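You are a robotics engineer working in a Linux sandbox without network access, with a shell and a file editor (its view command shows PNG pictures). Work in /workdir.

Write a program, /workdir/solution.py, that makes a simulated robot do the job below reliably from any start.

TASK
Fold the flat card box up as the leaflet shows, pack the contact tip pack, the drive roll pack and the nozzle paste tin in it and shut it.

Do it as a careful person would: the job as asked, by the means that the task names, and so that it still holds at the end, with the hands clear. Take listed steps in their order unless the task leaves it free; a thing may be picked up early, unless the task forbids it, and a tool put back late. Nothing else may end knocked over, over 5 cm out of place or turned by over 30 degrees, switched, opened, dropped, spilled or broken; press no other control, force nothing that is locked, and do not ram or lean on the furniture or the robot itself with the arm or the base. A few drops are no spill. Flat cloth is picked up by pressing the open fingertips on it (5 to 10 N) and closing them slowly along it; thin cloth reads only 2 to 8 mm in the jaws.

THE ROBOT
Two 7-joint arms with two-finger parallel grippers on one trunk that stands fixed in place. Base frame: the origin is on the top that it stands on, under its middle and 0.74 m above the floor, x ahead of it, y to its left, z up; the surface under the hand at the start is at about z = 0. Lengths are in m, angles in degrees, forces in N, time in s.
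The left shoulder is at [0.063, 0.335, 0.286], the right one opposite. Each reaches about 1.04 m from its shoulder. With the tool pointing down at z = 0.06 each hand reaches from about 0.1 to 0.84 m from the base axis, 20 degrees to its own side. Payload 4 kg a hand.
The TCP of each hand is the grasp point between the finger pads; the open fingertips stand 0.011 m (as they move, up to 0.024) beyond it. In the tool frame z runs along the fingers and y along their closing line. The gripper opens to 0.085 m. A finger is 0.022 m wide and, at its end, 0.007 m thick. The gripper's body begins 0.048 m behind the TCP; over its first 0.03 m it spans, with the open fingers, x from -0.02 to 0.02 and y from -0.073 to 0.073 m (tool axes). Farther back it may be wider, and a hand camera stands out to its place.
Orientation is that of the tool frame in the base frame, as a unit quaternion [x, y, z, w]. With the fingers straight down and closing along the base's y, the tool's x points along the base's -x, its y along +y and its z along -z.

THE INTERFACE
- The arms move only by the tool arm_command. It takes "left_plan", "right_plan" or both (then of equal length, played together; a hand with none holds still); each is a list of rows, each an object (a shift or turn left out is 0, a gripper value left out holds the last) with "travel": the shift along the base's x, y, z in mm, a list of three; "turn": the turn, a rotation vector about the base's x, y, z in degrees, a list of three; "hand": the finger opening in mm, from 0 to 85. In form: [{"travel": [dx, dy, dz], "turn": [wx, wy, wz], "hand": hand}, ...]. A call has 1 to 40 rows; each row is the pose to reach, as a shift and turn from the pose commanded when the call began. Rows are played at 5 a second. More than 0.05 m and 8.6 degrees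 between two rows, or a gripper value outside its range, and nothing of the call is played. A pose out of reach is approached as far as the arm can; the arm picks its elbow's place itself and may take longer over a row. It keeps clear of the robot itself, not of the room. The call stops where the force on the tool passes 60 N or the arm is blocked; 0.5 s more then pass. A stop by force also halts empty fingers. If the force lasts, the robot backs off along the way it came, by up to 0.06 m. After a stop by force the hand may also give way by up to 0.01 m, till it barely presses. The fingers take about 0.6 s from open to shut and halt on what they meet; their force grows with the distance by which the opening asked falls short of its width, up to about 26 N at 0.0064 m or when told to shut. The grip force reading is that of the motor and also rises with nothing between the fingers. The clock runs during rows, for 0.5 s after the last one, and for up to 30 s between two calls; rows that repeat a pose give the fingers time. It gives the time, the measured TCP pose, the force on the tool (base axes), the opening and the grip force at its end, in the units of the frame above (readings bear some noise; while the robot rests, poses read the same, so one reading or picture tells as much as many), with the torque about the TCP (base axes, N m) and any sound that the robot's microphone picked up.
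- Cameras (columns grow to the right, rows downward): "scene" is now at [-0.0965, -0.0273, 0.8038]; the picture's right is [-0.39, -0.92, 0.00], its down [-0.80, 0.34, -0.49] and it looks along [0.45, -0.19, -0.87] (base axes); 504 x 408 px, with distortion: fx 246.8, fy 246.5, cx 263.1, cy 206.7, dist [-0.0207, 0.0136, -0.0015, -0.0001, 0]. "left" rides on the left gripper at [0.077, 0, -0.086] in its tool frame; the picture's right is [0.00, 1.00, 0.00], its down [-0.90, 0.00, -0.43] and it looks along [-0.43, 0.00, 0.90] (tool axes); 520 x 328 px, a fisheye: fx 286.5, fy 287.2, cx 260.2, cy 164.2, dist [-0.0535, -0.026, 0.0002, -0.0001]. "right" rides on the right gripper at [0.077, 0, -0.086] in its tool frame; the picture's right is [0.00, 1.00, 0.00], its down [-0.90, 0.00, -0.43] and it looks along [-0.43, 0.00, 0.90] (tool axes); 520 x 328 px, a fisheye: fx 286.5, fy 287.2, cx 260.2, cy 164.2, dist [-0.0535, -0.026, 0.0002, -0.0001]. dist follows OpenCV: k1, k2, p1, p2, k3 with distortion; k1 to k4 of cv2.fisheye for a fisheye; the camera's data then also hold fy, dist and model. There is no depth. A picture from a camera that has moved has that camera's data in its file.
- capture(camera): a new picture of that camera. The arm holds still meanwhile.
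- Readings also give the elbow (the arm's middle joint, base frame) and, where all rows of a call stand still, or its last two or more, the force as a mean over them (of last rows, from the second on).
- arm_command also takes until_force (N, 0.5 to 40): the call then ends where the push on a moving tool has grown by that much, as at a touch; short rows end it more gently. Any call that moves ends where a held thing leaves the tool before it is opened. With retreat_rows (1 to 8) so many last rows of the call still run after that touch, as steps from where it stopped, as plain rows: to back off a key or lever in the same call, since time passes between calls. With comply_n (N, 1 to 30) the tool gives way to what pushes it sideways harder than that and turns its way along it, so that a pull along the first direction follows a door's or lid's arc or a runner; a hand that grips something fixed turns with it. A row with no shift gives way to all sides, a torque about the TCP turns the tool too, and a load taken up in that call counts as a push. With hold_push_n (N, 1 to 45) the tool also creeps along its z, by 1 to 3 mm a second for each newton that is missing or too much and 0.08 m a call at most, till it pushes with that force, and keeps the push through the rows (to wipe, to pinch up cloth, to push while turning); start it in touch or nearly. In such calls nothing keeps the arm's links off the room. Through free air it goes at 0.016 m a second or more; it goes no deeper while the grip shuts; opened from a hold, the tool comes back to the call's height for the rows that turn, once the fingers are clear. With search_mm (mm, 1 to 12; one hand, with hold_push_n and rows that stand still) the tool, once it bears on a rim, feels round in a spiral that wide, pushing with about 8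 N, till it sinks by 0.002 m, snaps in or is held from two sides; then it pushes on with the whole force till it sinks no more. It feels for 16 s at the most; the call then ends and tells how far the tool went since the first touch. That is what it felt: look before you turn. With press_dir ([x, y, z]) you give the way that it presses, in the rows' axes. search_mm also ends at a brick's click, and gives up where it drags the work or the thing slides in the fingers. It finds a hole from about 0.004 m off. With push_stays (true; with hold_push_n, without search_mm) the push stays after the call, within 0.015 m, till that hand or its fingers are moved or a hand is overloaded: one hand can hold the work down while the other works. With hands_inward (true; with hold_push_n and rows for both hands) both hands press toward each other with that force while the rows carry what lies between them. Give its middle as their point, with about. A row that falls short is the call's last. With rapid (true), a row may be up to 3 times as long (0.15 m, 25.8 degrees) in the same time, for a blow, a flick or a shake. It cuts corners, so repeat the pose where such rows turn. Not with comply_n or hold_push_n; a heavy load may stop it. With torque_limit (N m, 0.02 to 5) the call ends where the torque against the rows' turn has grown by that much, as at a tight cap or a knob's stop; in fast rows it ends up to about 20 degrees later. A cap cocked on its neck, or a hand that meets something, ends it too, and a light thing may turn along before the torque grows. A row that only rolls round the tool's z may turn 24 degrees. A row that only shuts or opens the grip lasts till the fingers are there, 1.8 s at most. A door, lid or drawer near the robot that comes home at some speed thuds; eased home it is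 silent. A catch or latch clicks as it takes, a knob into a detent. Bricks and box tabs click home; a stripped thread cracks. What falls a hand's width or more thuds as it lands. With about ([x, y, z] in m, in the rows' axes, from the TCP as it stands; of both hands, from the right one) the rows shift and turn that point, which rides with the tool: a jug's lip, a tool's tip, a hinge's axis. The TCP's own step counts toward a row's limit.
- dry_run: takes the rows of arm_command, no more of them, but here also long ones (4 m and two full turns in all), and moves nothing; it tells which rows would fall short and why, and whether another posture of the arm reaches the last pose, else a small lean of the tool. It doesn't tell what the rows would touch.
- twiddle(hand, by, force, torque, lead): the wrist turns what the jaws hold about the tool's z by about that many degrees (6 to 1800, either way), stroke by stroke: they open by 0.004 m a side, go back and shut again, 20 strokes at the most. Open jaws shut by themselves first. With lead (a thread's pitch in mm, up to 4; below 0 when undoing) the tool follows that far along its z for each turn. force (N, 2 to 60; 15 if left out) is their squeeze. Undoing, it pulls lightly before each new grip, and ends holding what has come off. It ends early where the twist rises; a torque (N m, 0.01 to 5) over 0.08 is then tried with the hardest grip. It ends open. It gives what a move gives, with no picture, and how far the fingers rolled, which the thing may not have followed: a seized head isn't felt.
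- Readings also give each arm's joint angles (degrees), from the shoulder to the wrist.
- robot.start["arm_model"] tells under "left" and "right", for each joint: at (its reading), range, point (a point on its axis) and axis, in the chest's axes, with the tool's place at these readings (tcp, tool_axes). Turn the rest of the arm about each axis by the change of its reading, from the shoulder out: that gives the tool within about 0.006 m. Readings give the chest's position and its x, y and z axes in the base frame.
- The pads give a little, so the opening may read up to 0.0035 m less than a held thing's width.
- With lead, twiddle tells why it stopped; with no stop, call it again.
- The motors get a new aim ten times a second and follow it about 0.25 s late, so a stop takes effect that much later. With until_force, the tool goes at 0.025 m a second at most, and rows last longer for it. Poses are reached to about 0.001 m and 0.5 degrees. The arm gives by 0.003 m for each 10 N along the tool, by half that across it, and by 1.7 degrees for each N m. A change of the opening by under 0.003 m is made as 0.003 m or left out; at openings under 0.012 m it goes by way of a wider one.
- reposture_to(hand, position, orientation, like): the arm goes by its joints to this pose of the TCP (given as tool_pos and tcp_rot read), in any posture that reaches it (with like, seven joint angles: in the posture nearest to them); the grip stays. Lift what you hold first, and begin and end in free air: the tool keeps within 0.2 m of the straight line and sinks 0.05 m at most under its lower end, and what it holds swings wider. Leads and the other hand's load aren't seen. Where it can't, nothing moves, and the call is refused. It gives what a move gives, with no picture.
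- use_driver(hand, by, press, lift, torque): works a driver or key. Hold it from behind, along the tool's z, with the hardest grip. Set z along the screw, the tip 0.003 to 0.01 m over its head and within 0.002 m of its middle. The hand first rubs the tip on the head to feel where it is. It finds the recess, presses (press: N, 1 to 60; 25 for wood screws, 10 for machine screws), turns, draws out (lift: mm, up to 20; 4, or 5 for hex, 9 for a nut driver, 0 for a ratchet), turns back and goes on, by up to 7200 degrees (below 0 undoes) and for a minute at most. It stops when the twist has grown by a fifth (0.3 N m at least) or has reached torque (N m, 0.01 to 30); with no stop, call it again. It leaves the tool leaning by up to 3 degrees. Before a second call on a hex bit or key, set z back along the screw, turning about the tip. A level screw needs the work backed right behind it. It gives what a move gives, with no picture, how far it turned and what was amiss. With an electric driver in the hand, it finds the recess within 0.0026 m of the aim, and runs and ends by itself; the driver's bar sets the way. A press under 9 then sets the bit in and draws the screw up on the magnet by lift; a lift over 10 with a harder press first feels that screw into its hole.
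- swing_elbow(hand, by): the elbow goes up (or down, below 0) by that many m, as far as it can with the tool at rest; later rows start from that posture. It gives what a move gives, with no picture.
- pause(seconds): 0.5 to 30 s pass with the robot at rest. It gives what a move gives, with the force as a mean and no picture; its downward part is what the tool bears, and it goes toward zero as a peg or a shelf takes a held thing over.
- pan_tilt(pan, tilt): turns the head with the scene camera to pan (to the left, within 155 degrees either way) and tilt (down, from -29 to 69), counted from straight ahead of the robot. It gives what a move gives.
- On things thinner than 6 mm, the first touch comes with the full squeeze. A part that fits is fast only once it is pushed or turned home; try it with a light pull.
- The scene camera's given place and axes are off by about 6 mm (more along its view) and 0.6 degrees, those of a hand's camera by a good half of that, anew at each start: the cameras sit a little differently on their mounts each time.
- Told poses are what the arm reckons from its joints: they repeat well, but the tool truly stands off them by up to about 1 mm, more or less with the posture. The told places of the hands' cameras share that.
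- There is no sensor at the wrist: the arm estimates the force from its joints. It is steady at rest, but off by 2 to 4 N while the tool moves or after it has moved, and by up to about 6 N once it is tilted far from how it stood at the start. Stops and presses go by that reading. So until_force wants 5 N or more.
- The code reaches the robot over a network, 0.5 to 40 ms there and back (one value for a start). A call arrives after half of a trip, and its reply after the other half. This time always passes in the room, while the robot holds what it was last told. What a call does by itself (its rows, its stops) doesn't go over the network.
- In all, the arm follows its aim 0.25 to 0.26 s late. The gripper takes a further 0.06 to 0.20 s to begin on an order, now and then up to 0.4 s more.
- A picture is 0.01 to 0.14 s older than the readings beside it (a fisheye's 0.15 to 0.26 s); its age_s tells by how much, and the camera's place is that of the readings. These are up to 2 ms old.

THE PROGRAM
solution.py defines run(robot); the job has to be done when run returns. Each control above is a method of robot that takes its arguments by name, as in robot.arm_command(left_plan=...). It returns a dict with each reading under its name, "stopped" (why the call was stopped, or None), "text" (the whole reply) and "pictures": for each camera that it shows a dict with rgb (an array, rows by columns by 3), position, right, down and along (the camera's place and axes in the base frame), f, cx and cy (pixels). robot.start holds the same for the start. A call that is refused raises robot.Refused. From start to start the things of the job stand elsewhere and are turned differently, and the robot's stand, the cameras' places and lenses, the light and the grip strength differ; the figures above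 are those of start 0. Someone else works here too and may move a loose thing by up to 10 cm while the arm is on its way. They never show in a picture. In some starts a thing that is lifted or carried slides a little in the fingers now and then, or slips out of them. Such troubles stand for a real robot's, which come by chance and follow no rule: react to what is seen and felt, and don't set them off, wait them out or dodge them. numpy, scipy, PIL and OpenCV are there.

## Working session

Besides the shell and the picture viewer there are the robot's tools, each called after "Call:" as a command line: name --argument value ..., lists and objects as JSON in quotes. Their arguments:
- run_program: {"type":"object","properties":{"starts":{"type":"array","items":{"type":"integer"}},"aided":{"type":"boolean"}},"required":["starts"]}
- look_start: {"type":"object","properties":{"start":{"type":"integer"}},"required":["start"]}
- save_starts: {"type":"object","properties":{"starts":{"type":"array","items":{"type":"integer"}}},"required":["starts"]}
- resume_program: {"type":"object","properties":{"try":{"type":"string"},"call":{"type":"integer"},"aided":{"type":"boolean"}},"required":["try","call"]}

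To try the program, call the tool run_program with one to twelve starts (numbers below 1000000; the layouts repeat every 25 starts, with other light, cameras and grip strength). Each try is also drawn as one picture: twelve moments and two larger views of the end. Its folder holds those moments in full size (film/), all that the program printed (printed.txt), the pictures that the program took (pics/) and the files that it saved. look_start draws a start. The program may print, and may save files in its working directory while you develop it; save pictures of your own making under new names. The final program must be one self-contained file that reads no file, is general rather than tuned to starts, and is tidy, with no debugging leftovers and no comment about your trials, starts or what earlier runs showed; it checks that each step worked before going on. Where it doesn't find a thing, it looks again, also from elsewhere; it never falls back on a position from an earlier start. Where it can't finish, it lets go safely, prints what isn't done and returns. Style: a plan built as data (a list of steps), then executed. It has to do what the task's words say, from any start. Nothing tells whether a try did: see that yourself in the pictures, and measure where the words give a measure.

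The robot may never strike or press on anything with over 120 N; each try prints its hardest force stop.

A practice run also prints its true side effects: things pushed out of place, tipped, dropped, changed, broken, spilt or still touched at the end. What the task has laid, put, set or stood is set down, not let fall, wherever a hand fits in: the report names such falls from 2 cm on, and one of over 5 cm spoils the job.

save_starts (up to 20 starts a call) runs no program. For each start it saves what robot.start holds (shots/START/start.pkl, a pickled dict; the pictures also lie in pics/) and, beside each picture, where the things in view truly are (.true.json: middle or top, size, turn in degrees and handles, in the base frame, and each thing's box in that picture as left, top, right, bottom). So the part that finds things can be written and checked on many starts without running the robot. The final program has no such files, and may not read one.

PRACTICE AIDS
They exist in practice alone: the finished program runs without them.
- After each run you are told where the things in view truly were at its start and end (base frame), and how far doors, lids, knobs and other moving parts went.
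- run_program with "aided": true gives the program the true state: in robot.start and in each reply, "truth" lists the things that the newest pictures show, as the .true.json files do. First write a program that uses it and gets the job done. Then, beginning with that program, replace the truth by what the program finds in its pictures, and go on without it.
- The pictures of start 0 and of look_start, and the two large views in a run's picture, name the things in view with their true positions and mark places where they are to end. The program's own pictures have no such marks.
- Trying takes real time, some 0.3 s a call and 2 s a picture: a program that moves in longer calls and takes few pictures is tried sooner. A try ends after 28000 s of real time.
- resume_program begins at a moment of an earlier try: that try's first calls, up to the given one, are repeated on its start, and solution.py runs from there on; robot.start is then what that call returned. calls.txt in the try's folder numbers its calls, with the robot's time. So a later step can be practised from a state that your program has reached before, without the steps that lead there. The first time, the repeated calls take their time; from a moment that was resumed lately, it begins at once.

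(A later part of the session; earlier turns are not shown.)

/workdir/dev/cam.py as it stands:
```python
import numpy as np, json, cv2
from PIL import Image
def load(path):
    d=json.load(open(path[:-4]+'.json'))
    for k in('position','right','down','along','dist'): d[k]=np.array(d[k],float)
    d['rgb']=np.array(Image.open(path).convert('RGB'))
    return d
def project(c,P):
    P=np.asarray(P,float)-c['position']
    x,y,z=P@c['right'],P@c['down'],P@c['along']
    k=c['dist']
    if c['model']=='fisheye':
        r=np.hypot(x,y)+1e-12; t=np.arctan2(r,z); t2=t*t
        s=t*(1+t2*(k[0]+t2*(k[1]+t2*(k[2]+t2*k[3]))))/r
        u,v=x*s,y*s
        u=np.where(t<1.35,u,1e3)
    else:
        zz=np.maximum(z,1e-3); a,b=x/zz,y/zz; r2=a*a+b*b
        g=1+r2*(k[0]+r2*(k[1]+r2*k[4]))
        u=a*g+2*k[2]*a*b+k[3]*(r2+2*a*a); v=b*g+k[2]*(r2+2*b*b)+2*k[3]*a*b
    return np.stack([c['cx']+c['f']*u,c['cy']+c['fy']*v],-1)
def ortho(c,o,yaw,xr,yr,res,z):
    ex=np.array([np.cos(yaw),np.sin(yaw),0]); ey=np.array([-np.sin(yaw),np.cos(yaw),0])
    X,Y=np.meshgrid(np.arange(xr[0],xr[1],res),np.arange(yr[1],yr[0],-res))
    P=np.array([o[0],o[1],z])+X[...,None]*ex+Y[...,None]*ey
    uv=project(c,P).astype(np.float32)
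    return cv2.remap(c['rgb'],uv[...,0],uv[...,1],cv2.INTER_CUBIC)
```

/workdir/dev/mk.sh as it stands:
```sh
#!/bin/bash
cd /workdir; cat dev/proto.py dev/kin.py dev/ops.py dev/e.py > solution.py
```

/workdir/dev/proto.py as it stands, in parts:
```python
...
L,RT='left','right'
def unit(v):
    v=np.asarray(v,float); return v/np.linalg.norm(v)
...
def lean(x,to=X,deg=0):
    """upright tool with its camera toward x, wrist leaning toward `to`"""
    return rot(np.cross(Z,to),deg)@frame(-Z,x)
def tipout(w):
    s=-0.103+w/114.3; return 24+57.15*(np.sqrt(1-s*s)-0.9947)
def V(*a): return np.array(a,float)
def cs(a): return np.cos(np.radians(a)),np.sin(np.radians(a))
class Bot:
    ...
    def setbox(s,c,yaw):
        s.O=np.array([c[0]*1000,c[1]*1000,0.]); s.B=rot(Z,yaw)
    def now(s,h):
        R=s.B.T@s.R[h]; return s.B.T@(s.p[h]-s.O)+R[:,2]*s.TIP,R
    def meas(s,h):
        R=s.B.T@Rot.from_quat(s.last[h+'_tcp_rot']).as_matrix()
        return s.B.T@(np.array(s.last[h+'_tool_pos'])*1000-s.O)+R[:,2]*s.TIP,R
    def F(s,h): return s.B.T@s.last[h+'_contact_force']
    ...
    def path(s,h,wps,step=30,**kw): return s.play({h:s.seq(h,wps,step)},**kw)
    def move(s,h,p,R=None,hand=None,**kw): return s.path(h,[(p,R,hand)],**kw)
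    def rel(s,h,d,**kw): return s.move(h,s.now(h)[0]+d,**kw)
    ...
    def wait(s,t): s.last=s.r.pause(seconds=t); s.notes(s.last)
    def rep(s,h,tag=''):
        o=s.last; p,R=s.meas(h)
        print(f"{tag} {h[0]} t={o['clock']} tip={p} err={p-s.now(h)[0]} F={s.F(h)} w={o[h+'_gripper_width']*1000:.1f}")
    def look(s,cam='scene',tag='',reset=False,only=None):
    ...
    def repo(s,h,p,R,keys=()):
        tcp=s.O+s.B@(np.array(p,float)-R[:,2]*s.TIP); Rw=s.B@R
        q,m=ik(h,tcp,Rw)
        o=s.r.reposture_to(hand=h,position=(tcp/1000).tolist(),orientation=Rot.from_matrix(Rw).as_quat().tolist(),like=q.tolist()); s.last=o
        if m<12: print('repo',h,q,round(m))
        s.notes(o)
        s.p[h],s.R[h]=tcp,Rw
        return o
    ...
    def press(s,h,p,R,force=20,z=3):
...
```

Call:
run_program --starts '[12]' --aided true

```text
start 12: the program ran to its end; ended at 64 s after 41 calls; force stops 0; side effects: spares box is still touched; picture: runs/020_start12/film.png
truly, at the start (base frame, m): flat card box middle [0.281, -0.35, 0.002], turned 39.0 degrees; contact tip pack middle [0.43, -0.714, 0.009], turned -146.0 degrees; flat card box inside top [0.28, -0.348, 0.003], turned 39.0 degrees; drive roll pack middle [0.392, -0.583, 0.009], turned -179.0 degrees; nozzle paste tin middle [0.612, -0.626, 0.01], turned -98.0 degrees; leaflet middle [0.491, -0.063, 0.133], turned -47.0 degrees; flat card box inner wall middle [0.383, -0.476, 0.002], turned to -0.0 degrees (shut 90.0, open 0.0); flat card box wall top middle [0.365, -0.453, 0.002], turned to -0.0 degrees (shut 90.0, open 0.0); flat card box front wall middle [0.346, -0.43, 0.002], turned to -0.0 degrees (shut 90.0, open 0.0); flat card box right front ear middle [0.434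, -0.358, 0.002], turned to -0.0 degrees (shut 90.0, open 0.0); flat card box left front ear middle [0.258, -0.5, 0.002], turned to -0.0 degrees (shut 90.0, open 0.0); flat card box right side middle [0.369, -0.278, 0.002], turned to -0.0 degrees (shut 90.0, open 0.0); flat card box left side middle [0.193, -0.421, 0.002], turned to -0.0 degrees (shut 90.0, open 0.0); flat card box right back ear middle [0.305, -0.199, 0.002], turned to 0.0 degrees (shut 90.0, open 0.0)
truly, at the end (base frame, m): flat card box middle [0.28, -0.351, 0.002], turned 39.0 degrees; contact tip pack middle [0.43, -0.714, 0.009], turned -146.0 degrees; flat card box inside top [0.279, -0.349, 0.003], turned 39.0 degrees; drive roll pack middle [0.392, -0.583, 0.009], turned -179.0 degrees; nozzle paste tin middle [0.612, -0.626, 0.01], turned -98.0 degrees; flat card box right side middle [0.357, -0.287, 0.024], turned to 59.0 degrees (shut 90.0, open 0.0); flat card box front wall middle [0.346, -0.43, 0.002], turned to 0.0 degrees (shut 90.0, open 0.0); flat card box right back ear middle [0.292, -0.208, 0.024], turned to -0.9 degrees (shut 90.0, open 0.0); flat card box wall top middle [0.365, -0.453, 0.002], turned to -0.0 degrees (shut 90.0, open 0.0); flat card box left side middle [0.193, -0.423, 0.002], turned to 0.0 degrees (shut 90.0, open 0.0); flat card box left front ear middle [0.258, -0.502, 0.002], turned to 0.0 degrees (shut 90.0, open 0.0); flat card box back wall middle [0.214, -0.271, 0.002], turned to 0.0 degrees (shut 90.0, open 0.0); flat card box inner wall middle [0.383, -0.476, 0.002], turned to -0.0 degrees (shut 90.0, open 0.0); flat card box right front ear middle [0.423, -0.366, 0.024], turned to -1.0 degrees (shut 90.0, open 0.0); flat card box left back ear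 middle [0.128, -0.343, 0.002], turned to 0.0 degrees (shut 90.0, open 0.0); flat card box right lid wing middle [0.229, -0.128, 0.002], turned to -0.0 degrees (shut 90.0, open 0.0)
truly, parts that move: flat card box inner wall turns from 90 (shut) to 0 (open) degrees: -0 at the start, -0 to -0 on the way, -0 at the end; flat card box wall top turns from 90 (shut) to 0 (open) degrees: -0 at the start, -0 to -0 on the way, -0 at the end; flat card box front wall turns from 90 (shut) to 0 (open) degrees: -0 at the start, -0 to -0 on the way, 0 at the end; flat card box right front ear turns from 90 (shut) to 0 (open) degrees: -0 at the start, -6.8 to -0 on the way, -1 at the end; flat card box left front ear turns from 90 (shut) to 0 (open) degrees: -0 at the start, -0 to -0 on the way, 0 at the end; flat card box right side turns from 90 (shut) to 0 (open) degrees: -0 at the start, -0 to 138 on the way, 59 at the end; flat card box left side turns from 90 (shut) to 0 (open) degrees: -0 at the start, -0 to -0 on the way, 0 at the end; flat card box right back ear turns from 90 (shut) to 0 (open) degrees: 0 at the start, -6.8 to 0 on the way, -0.9 at the end
press r t=6.7 tip=[-25.  -39.8   6.1] err=[0.  0.2 7.5] F=[ 0.4 -0.8 22.8] w=0.0
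edge l t=25.5 tip=[149.8  20.4   0.1] err=[9.8 0.4 0.6] F=[12.   1.6  0.2] w=0.0
lifted l t=28.4 tip=[129.1  20.9  41.8] err=[10.7  0.9  4.9] F=[10.8  7.6  6.4] w=0.0
  look released BOX [-1.4 -0.1  2. ] yaw 39 tilt 0, Rside=24
over l t=35.4 tip=[70.1 18.5 27.1] err=[ 2.1 -1.5  6.8] F=[3.9 1.6 5.1] w=0.0
  look over BOX [-1.4 -0.1  2. ] yaw 39 tilt 0, Rside=138, Rback ear=-7, Rfront ear=-7
  look rest BOX [-1.4 -0.1  2. ] yaw 39 tilt 0, Rside=81, Rback ear=-1, Rfront ear=-1
 l t=47.6 tip=[85.7 20.3 34.4] err=[-0.4  0.3 -0. ] F=[ 0.5  0.1 -1.5] w=0.0
  look 70 BOX [-1.4 -0.1  2. ] yaw 39 tilt 0, Rside=66
  look rest BOX [-1.4 -0.1  2. ] yaw 39 tilt 0, Rside=66
 l t=51.9 tip=[91.3 19.9 31.9] err=[-0.4 -0.1  0.1] F=[-1.1  0.1 -1.1] w=0.0
  look 60 BOX [-1.4 -0.1  2. ] yaw 39 tilt 0, Rside=56
  look rest BOX [-1.4 -0.1  2. ] yaw 39 tilt 0, Rside=65
 l t=56.2 tip=[96.3 20.  28.5] err=[-0.6  0.   0.2] F=[-1.4  0.1  0.4] w=0.0
  look 50 BOX [-1.4 -0.1  2. ] yaw 39 tilt 0, Rside=46
  look rest BOX [-1.4 -0.1  2. ] yaw 39 tilt 0, Rside=65
 l t=60.7 tip=[100.6  20.   24.7] err=[-0.7 -0.   0.7] F=[-1.8 -0.1 -0.3] w=0.0
  look 40 BOX [-1.4 -0.1  2. ] yaw 39 tilt 0, Rside=36
  look rest BOX [-1.4 -0.1  2. ] yaw 39 tilt 0, Rside=59
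```

```bash
cd /workdir; d=$(ls -d runs/* | tail -1); echo $d; cat $d/printed.txt
```

```text
runs/020_start12
press r t=6.7 tip=[-25.  -39.8   6.1] err=[0.  0.2 7.5] F=[ 0.4 -0.8 22.8] w=0.0
edge l t=25.5 tip=[149.8  20.4   0.1] err=[9.8 0.4 0.6] F=[12.   1.6  0.2] w=0.0
lifted l t=28.4 tip=[129.1  20.9  41.8] err=[10.7  0.9  4.9] F=[10.8  7.6  6.4] w=0.0
  look released BOX [-1.4 -0.1  2. ] yaw 39 tilt 0, Rside=24
over l t=35.4 tip=[70.1 18.5 27.1] err=[ 2.1 -1.5  6.8] F=[3.9 1.6 5.1] w=0.0
  look over BOX [-1.4 -0.1  2. ] yaw 39 tilt 0, Rside=138, Rback ear=-7, Rfront ear=-7
  look rest BOX [-1.4 -0.1  2. ] yaw 39 tilt 0, Rside=81, Rback ear=-1, Rfront ear=-1
 l t=47.6 tip=[85.7 20.3 34.4] err=[-0.4  0.3 -0. ] F=[ 0.5  0.1 -1.5] w=0.0
  look 70 BOX [-1.4 -0.1  2. ] yaw 39 tilt 0, Rside=66
  look rest BOX [-1.4 -0.1  2. ] yaw 39 tilt 0, Rside=66
 l t=51.9 tip=[91.3 19.9 31.9] err=[-0.4 -0.1  0.1] F=[-1.1  0.1 -1.1] w=0.0
  look 60 BOX [-1.4 -0.1  2. ] yaw 39 tilt 0, Rside=56
  look rest BOX [-1.4 -0.1  2. ] yaw 39 tilt 0, Rside=65
 l t=56.2 tip=[96.3 20.  28.5] err=[-0.6  0.   0.2] F=[-1.4  0.1  0.4] w=0.0
  look 50 BOX [-1.4 -0.1  2. ] yaw 39 tilt 0, Rside=46
  look rest BOX [-1.4 -0.1  2. ] yaw 39 tilt 0, Rside=65
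 l t=60.7 tip=[100.6  20.   24.7] err=[-0.7 -0.   0.7] F=[-1.8 -0.1 -0.3] w=0.0
  look 40 BOX [-1.4 -0.1  2. ] yaw 39 tilt 0, Rside=36
  look rest BOX [-1.4 -0.1  2. ] yaw 39 tilt 0, Rside=59
```

```bash
cd /workdir
cat > dev/ops.py <<'EOF'
def halfw(R,d):
    """half extent of the closed fingertips along d"""
    return abs(R[:,0]@d)*11+abs(R[:,1]@d)*7
def edge_touch(b,h,edge,out,force,R):
    half=halfw(R,out); low=halfw(R,Z)
    b.path(h,[(edge*[1,1,0]+out*(half+6)+(6+low)*Z,R,0)])
    b.move(h,edge*[1,1,0]+out*(half+6)+(low-0.5)*Z,step=4)
    b.move(h,edge*[1,1,0]+out*(half-3)+(low-0.5)*Z,step=4)
    for i in range(4):
        f=b.F(h)@out; e=(b.meas(h)[0]-b.now(h)[0])@out
        if f>force-1.5: break
        k=np.clip(f/max(e,.5),1,3)
        b.rel(h,-out*min((force-f)/k,7),step=4)
    b.rep(h,'edge')
    return (b.meas(h)[0]-b.now(h)[0])@out
def panel(b,h,hinge,out,length,R,over=150,dwell=6,force=13,r=33,only=None):
    e=edge_touch(b,h,hinge+out*length,out,force,R); p0=b.now(h)[0]
    half=halfw(R,out); low=halfw(R,Z)
    def A(a): c,s=cs(a); return p0+(length-e)*((c-1)*out+s*Z)
    def P(a): c,s=cs(a); return hinge+out*(half+r*c+1.5*s)+Z*(r*s-1.5*c+low)
    pts=[A(a) for a in np.arange(5,55.1,5)]+[P(a) for a in range(80,over+1,10)]
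    b.path(h,pts,step=8); b.rep(h,'over'); b.wait(dwell); b.look(h,'over',only=only)
    b.path(h,[P(a) for a in range(over-10,79,-15)]+[P(70)+10*out,P(70)+10*out+40*Z]); b.look(h,'rest',only=only)
def ear(b,h,sx,sy,R,w=50,z=24):
    """the inner finger sweeps the ear round, then the jaws squeeze it against the side"""
    hinge=V(sx*90,sy*73.3,0); low=abs(R[2,0])*11
    def P(a,r=38):
        c,s=cs(a); n=V(sx*c,sy*s,0)
        f=hinge+r*V(-sx*s,sy*c,0)+n*1.5+V(sx*3.5*np.tanh(4*c),sy*11*np.tanh(3*s),0)
        return f+sx*(w/2+3.5)*X+(z+low+tipout(w)-24)*Z*1
    st=P(0)+sx*14*X
    b.path(h,[(st+55*Z,R,w),st])
    b.path(h,[P(a) for a in range(0,136,15)],step=12)
    c=V(sx*85,sy*(73.3-33),z+low)
    b.path(h,[((P(135)+c)/2,None,w/2),(c,None,0),c,c]); b.rep(h,'pinched')
    b.path(h,[(c,None,40),c,c+55*Z]); b.look(h,'ear',only=['side','ear'])
EOF
cat > dev/e.py <<'EOF'
def run(robot):
    b=Bot(robot)
    T={t['name']:t for t in robot.start['truth']}
    B=T['flat card box']; b.setbox(B['centre'],B['yaw'])
    R=lean(-X,unit([-1,-1,0]),25)
    b.move(RT,[-25,-30,150],R,0); b.press(RT,[-25,-30],R,24)
    R=lean(Y)
    b.repo(L,[160,20,250],R)
    panel(b,L,V(86.5,10,1.5),X,53,R,only=['side'])
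    ear(b,L,1,1,R)
    R=lean(Y,Y,15)
    b.move(L,[130,-20,90],R)
    ear(b,L,1,-1,R)
    b.look('scene')
EOF
dev/mk.sh; python3 dev/mock.py 12
```

```text
mock ok 32 calls 52 s
```

Call:
run_program --starts '[12]' --aided true

```text
start 12: the program ran to its end; ended at 44 s after 30 calls; force stops 5, the hardest at 82 N; side effects: spares box leaflet is still touched; picture: runs/021_start12/film.png
truly, at the start (base frame, m): flat card box middle [0.281, -0.35, 0.002], turned 39.0 degrees; contact tip pack middle [0.43, -0.714, 0.009], turned -146.0 degrees; flat card box inside top [0.28, -0.348, 0.003], turned 39.0 degrees; drive roll pack middle [0.392, -0.583, 0.009], turned -179.0 degrees; nozzle paste tin middle [0.612, -0.626, 0.01], turned -98.0 degrees; leaflet middle [0.491, -0.063, 0.133], turned -47.0 degrees; flat card box inner wall middle [0.383, -0.476, 0.002], turned to -0.0 degrees (shut 90.0, open 0.0); flat card box wall top middle [0.365, -0.453, 0.002], turned to -0.0 degrees (shut 90.0, open 0.0); flat card box front wall middle [0.346, -0.43, 0.002], turned to -0.0 degrees (shut 90.0, open 0.0); flat card box right front ear middle [0.434, -0.358, 0.002], turned to -0.0 degrees (shut 90.0, open 0.0); flat card box left front ear middle [0.258, -0.5, 0.002], turned to -0.0 degrees (shut 90.0, open 0.0); flat card box right side middle [0.369, -0.278, 0.002], turned to -0.0 degrees (shut 90.0, open 0.0); flat card box left side middle [0.193, -0.421, 0.002], turned to -0.0 degrees (shut 90.0, open 0.0); flat card box right back ear middle [0.305, -0.199, 0.002], turned to 0.0 degrees (shut 90.0, open 0.0)
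truly, at the end (base frame, m): flat card box middle [0.173, -0.472, 0.002], turned 41.0 degrees; contact tip pack middle [0.43, -0.714, 0.009], turned -146.0 degrees; flat card box inside top [0.172, -0.471, 0.003], turned 41.0 degrees; drive roll pack middle [0.391, -0.585, 0.009], turned -179.0 degrees; flat card box right side middle [0.258, -0.398, 0.002], turned to -0.0 degrees (shut 90.0, open 0.0); flat card box right front ear middle [0.326, -0.475, 0.002], turned to 0.4 degrees (shut 90.0, open 0.0); flat card box right back ear middle [0.191, -0.32, 0.002], turned to 0.0 degrees (shut 90.0, open 0.0); leaflet middle [0.427, -0.41, 0.133], turned -51.0 degrees; flat card box front wall middle [0.241, -0.55, 0.002], turned to -0.0 degrees (shut 90.0, open 0.0); flat card box wall top middle [0.26, -0.572, 0.002], turned to -0.0 degrees (shut 90.0, open 0.0); flat card box back wall middle [0.105, -0.394, 0.002], turned to -0.0 degrees (shut 90.0, open 0.0); flat card box inner wall middle [0.28, -0.595, 0.002], turned to 0.0 degrees (shut 90.0, open 0.0); flat card box right lid wing middle [0.116, -0.25, 0.002], turned to 0.0 degrees (shut 90.0, open 0.0); flat card box left side middle [0.088, -0.546, 0.002], turned to 0.3 degrees (shut 90.0, open 0.0); flat card box lid middle [0.041, -0.32, 0.002], turned to 0.0 degrees (shut 90.0, open 0.0); flat card box left front ear middle [0.155, -0.623, 0.002], turned to 0.2 degrees (shut 90.0, open 0.0)
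truly, parts that move: flat card box inner wall turns from 90 (shut) to 0 (open) degrees: -0 at the start, -0 to -0 on the way, 0 at the end; flat card box wall top turns from 90 (shut) to 0 (open) degrees: -0 at the start, -0 to -0 on the way, -0 at the end; flat card box front wall turns from 90 (shut) to 0 (open) degrees: -0 at the start, -0 to 0.1 on the way, -0 at the end; flat card box right front ear turns from 90 (shut) to 0 (open) degrees: -0 at the start, -0 to 0.4 on the way, 0.4 at the end; flat card box left front ear turns from 90 (shut) to 0 (open) degrees: -0 at the start, -0 to 0.2 on the way, 0.2 at the end; flat card box right side turns from 90 (shut) to 0 (open) degrees: -0 at the start, -0 to 0.2 on the way, -0 at the end; flat card box left side turns from 90 (shut) to 0 (open) degrees: -0 at the start, -0 to 0.3 on the way, 0.3 at the end; flat card box right back ear turns from 90 (shut) to 0 (open) degrees: 0 at the start, 0 to 0.3 on the way, 0 at the end
 N
   ! stopped in row 6 (left hand): the arm was blocked (upper arm on something outside); the commanded pose is now the measured one
   ! the left upper arm leant on something, up to 46 N
   ! hardest press of base, trunk or arm so far: 77 N
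   ! stops so far: 9, the hardest at 82 N
   ! stopped in row 4 (left hand): the force on the tool passed its limit at 69 N (the readings are from after the stop); the commanded pose is now the measured one
pinched l t=36.9 tip=[175.3 -28.  153.5] err=[ 30.8 -66.2 -12.9] F=[ 3.5 -1.1 -7.1] w=25.6
   ! the left upper arm leant on something, up to 22 N
   ! hardest press of base, trunk or arm so far: 77 N
   ! stops so far: 10, the hardest at 82 N
   ! stopped in row 5 (left hand): the force on the tool passed its limit at 69 N (the readings are from after the stop); the commanded pose is now the measured one
  look ear BOX [-132.7  -22.5    2. ] yaw 40 tilt 0
   ! hardest press of base, trunk or arm so far: 77 N
   ! stops so far: 11, the hardest at 82 N
   ! stopped in row 4 (left hand): the force on the tool passed its limit at 66 N (the readings are from after the stop); the commanded pose is now the measured one
   ! the left upper arm leant on something, up to 42 N
   ! hardest press of base, trunk or arm so far: 77 N
   ! stops so far: 12, the hardest at 82 N
   ! stopped in row 4 (left hand): the arm was blocked (hand on something outside); the commanded pose is now the measured one
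   ! the left upper arm leant on something, up to 91 N
   ! hardest press of base, trunk or arm so far: 85 N
   ! stops so far: 13, the hardest at 82 N
   ! stopped in row 5 (left hand): the arm was blocked (upper arm on something outside); the commanded pose is now the measured one
   ! the left upper arm leant on something, up to 107 N
   ! hardest press of base, trunk or arm so far: 98 N
   ! stops so far: 14, the hardest at 82 N
   ! stopped in row 1 (left hand): the arm was blocked (upper arm on something outside); the commanded pose is now the measured one
pinched l t=43.7 tip=[ 108.2 -191.1  210.1] err=[-29.3 -79.8 131.2] F=[ 0.6 -0.7 -2.6] w=24.8
   ! the left upper arm leant on something, up to 54 N
   ! hardest press of base, trunk or arm so far: 98 N
   ! stops so far: 15, the hardest at 82 N
   ! stopped in row 1 (left hand): the arm was blocked (upper arm on something outside); the commanded pose is now the measured one
  look ear BOX [-160.7  -26.8    2. ] yaw 41 tilt 0
  look  BOX [-160.7  -26.8    2. ] yaw 41 tilt 0
```

```bash
cd /workdir; head -12 runs/021_start12/printed.txt; head -8 runs/021_start12/calls.txt
```

```text
press r t=7.0 tip=[-24.7 -29.6   5.9] err=[0.3 0.4 6.9] F=[ 0.8 -0.8 24. ] w=0.0
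repo left [  50.3   59.2  -54.3   24.2 -133.7 -105.2  -19.4] 12
   ! the left upper arm leant on something, up to 81 N
   ! hardest press of base, trunk or arm so far: 77 N
   ! stops so far: 1
   ! stopped (left hand): the arm was blocked (upper arm on something outside); the commanded pose is now the measured one
   ! the left upper arm leant on something, up to 72 N
   ! hardest press of base, trunk or arm so far: 77 N
   ! stops so far: 2
   ! stopped in row 4 (left hand): the arm was blocked (upper arm on something outside); the commanded pose is now the measured one
   ! the left upper arm leant on something, up to 67 N
   ! hardest press of base, trunk or arm so far: 77 N
1 2.5 s arm_command
2 4.2 s arm_command
3 5.3 s arm_command
4 6.2 s arm_command
5 7.0 s arm_command
6 12.1 s reposture_to
7 13.3 s arm_command
8 15.0 s arm_command
```

View /workdir/runs/021_start12/film.png

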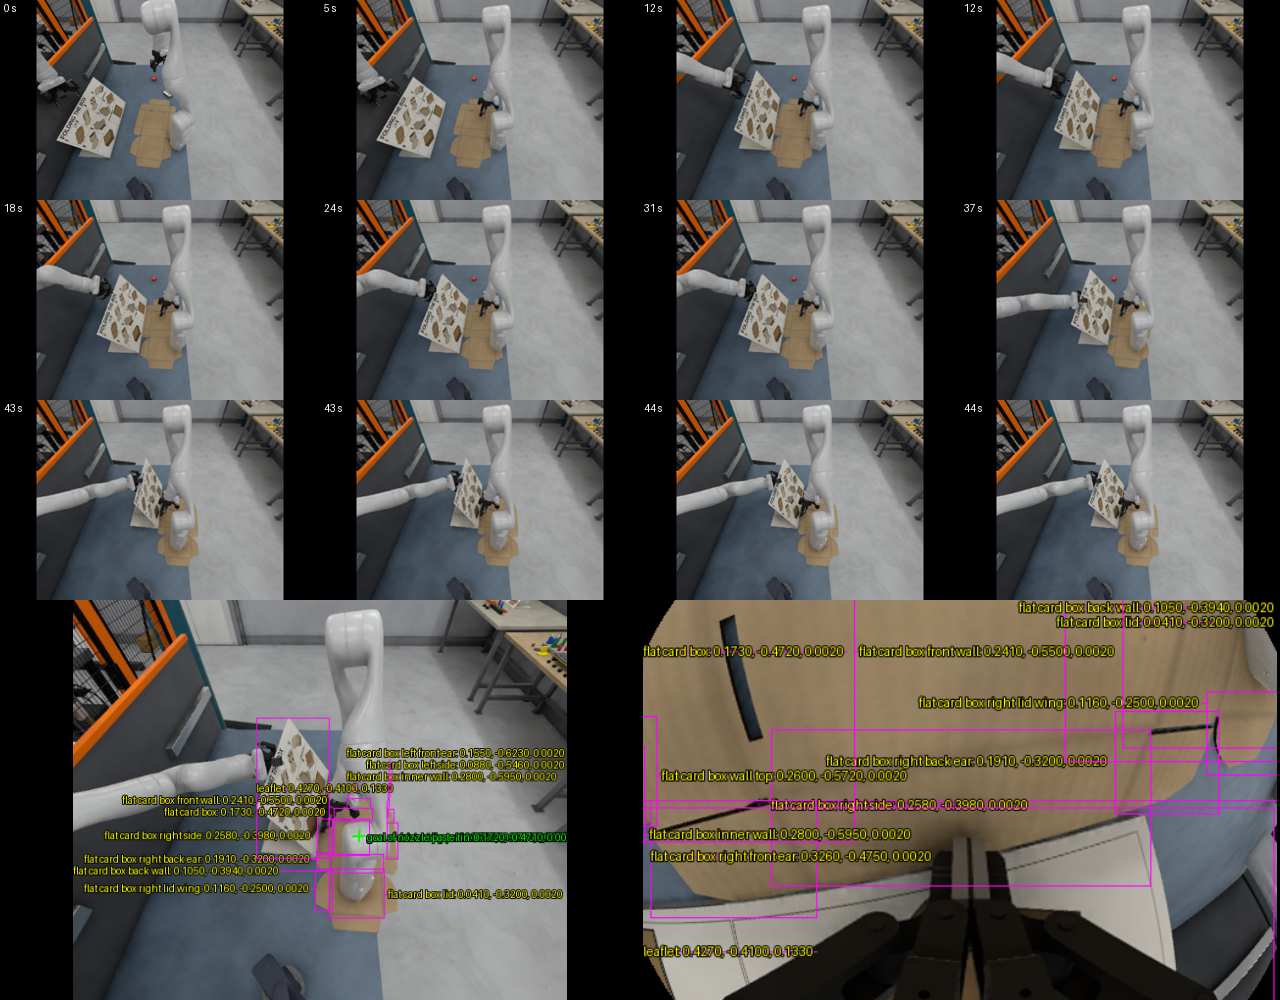

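```bash
cd /workdir
python3 - <<'EOF'
import sys; sys.path.insert(0,'dev')
from cam import *
import json
out=[]
for n in (2,7,14,19):
    c=load(f'shots/{n}/pics/000_scene.png'); T={t['name']:t for t in json.load(open(f'shots/{n}/pics/000_scene.true.json'))['things']}
    l=T['leaflet']; print(l)
    a=np.radians(l['yaw']); ex=np.array([np.cos(a),np.sin(a),0]); ey=np.array([-np.sin(a),np.cos(a),0]); o=np.array(l['centre'])*[1,1,0]
    im=cv2.resize(c['rgb'],None,fx=3,fy=3,interpolation=cv2.INTER_CUBIC)
    for x in(-.21,.21):
        for y,z,col in((-.0965,0,(255,0,0)),(.0965,0,(255,0,0)),(0,.265,(0,255,0)),(.04,.265,(0,0,255))):
            u=project(c,o+ex*x+ey*y+[0,0,z]); cv2.circle(im,(int(u[0]*3+1),int(u[1]*3+1)),4,col,-1)
    u=(project(c,o+[0,0,.12])*3).astype(int); x0=max(u[0]-280,0); y0=max(u[1]-280,0)
    out.append(im[y0:y0+560,x0:x0+560])
Image.fromarray(np.vstack([np.hstack(out[:2]),np.hstack(out[2:])])).save('pics/v.png')
import pickle
s=pickle.load(open('shots/12/start.pkl','rb'))
print(s['arm_model']['left'])
EOF
```

```text
{'name': 'leaflet', 'centre': [0.506, -0.158, 0.133], 'size': [0.42, 0.193, 0.265], 'yaw': -36.0, 'tilt': 0, 'foot_top_z': [0.0, 0.265], 'box': [153, 180, 231, 303]}
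{'name': 'leaflet', 'centre': [0.538, -0.102, 0.133], 'size': [0.42, 0.193, 0.265], 'yaw': -32.0, 'tilt': 0, 'foot_top_z': [0.0, 0.265], 'box': [107, 132, 187, 255]}
{'name': 'leaflet', 'centre': [0.561, -0.154, 0.133], 'size': [0.42, 0.193, 0.265], 'yaw': -33.0, 'tilt': 0, 'foot_top_z': [0.0, 0.265], 'box': [76, 163, 170, 305]}
{'name': 'leaflet', 'centre': [0.505, -0.148, 0.133], 'size': [0.42, 0.193, 0.265], 'yaw': -35.0, 'tilt': 0, 'foot_top_z': [0.0, 0.265], 'box': [145, 132, 226, 269]}
{'at': [29.36, 41.1, -12.96, 47.53, 8.51, 92.11, 141.17], 'range': [[-175.0, 175.0], [-126.0, 126.0], [-175.0, 175.0], [2.0, 145.0], [-175.0, 175.0], [-117.0, 117.0], [-175.0, 175.0]], 'point': [[0.06, 0.33, -0.1283], [0.0626, 0.3347, 0.0], [0.1863, 0.2724, 0.1586], [0.3028, 0.1997, 0.3181], [0.461, 0.0641, 0.3266], [0.5433, -0.0025, 0.3304], [0.5431, -0.0025, 0.1629]], 'axis': [[0.0, 0.0, -1.0], [0.4903, 0.8715, 0.0], [0.5729, -0.3223, 0.7536], [0.6251, 0.7665, -0.1474], [0.7778, -0.6274, 0.0362], [0.6278, 0.7784, 0.0004], [-0.0002, 0.0007, -1.0]], 'slides': [False, False, False, False, False, False, False], 'tcp': [0.5431, -0.0025, 0.0209], 'tool_axes': [[-1.0, 0.001, 0.0002], [0.001, 1.0, 0.0007], [-0.0002, 0.0007, -1.0]]}
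```

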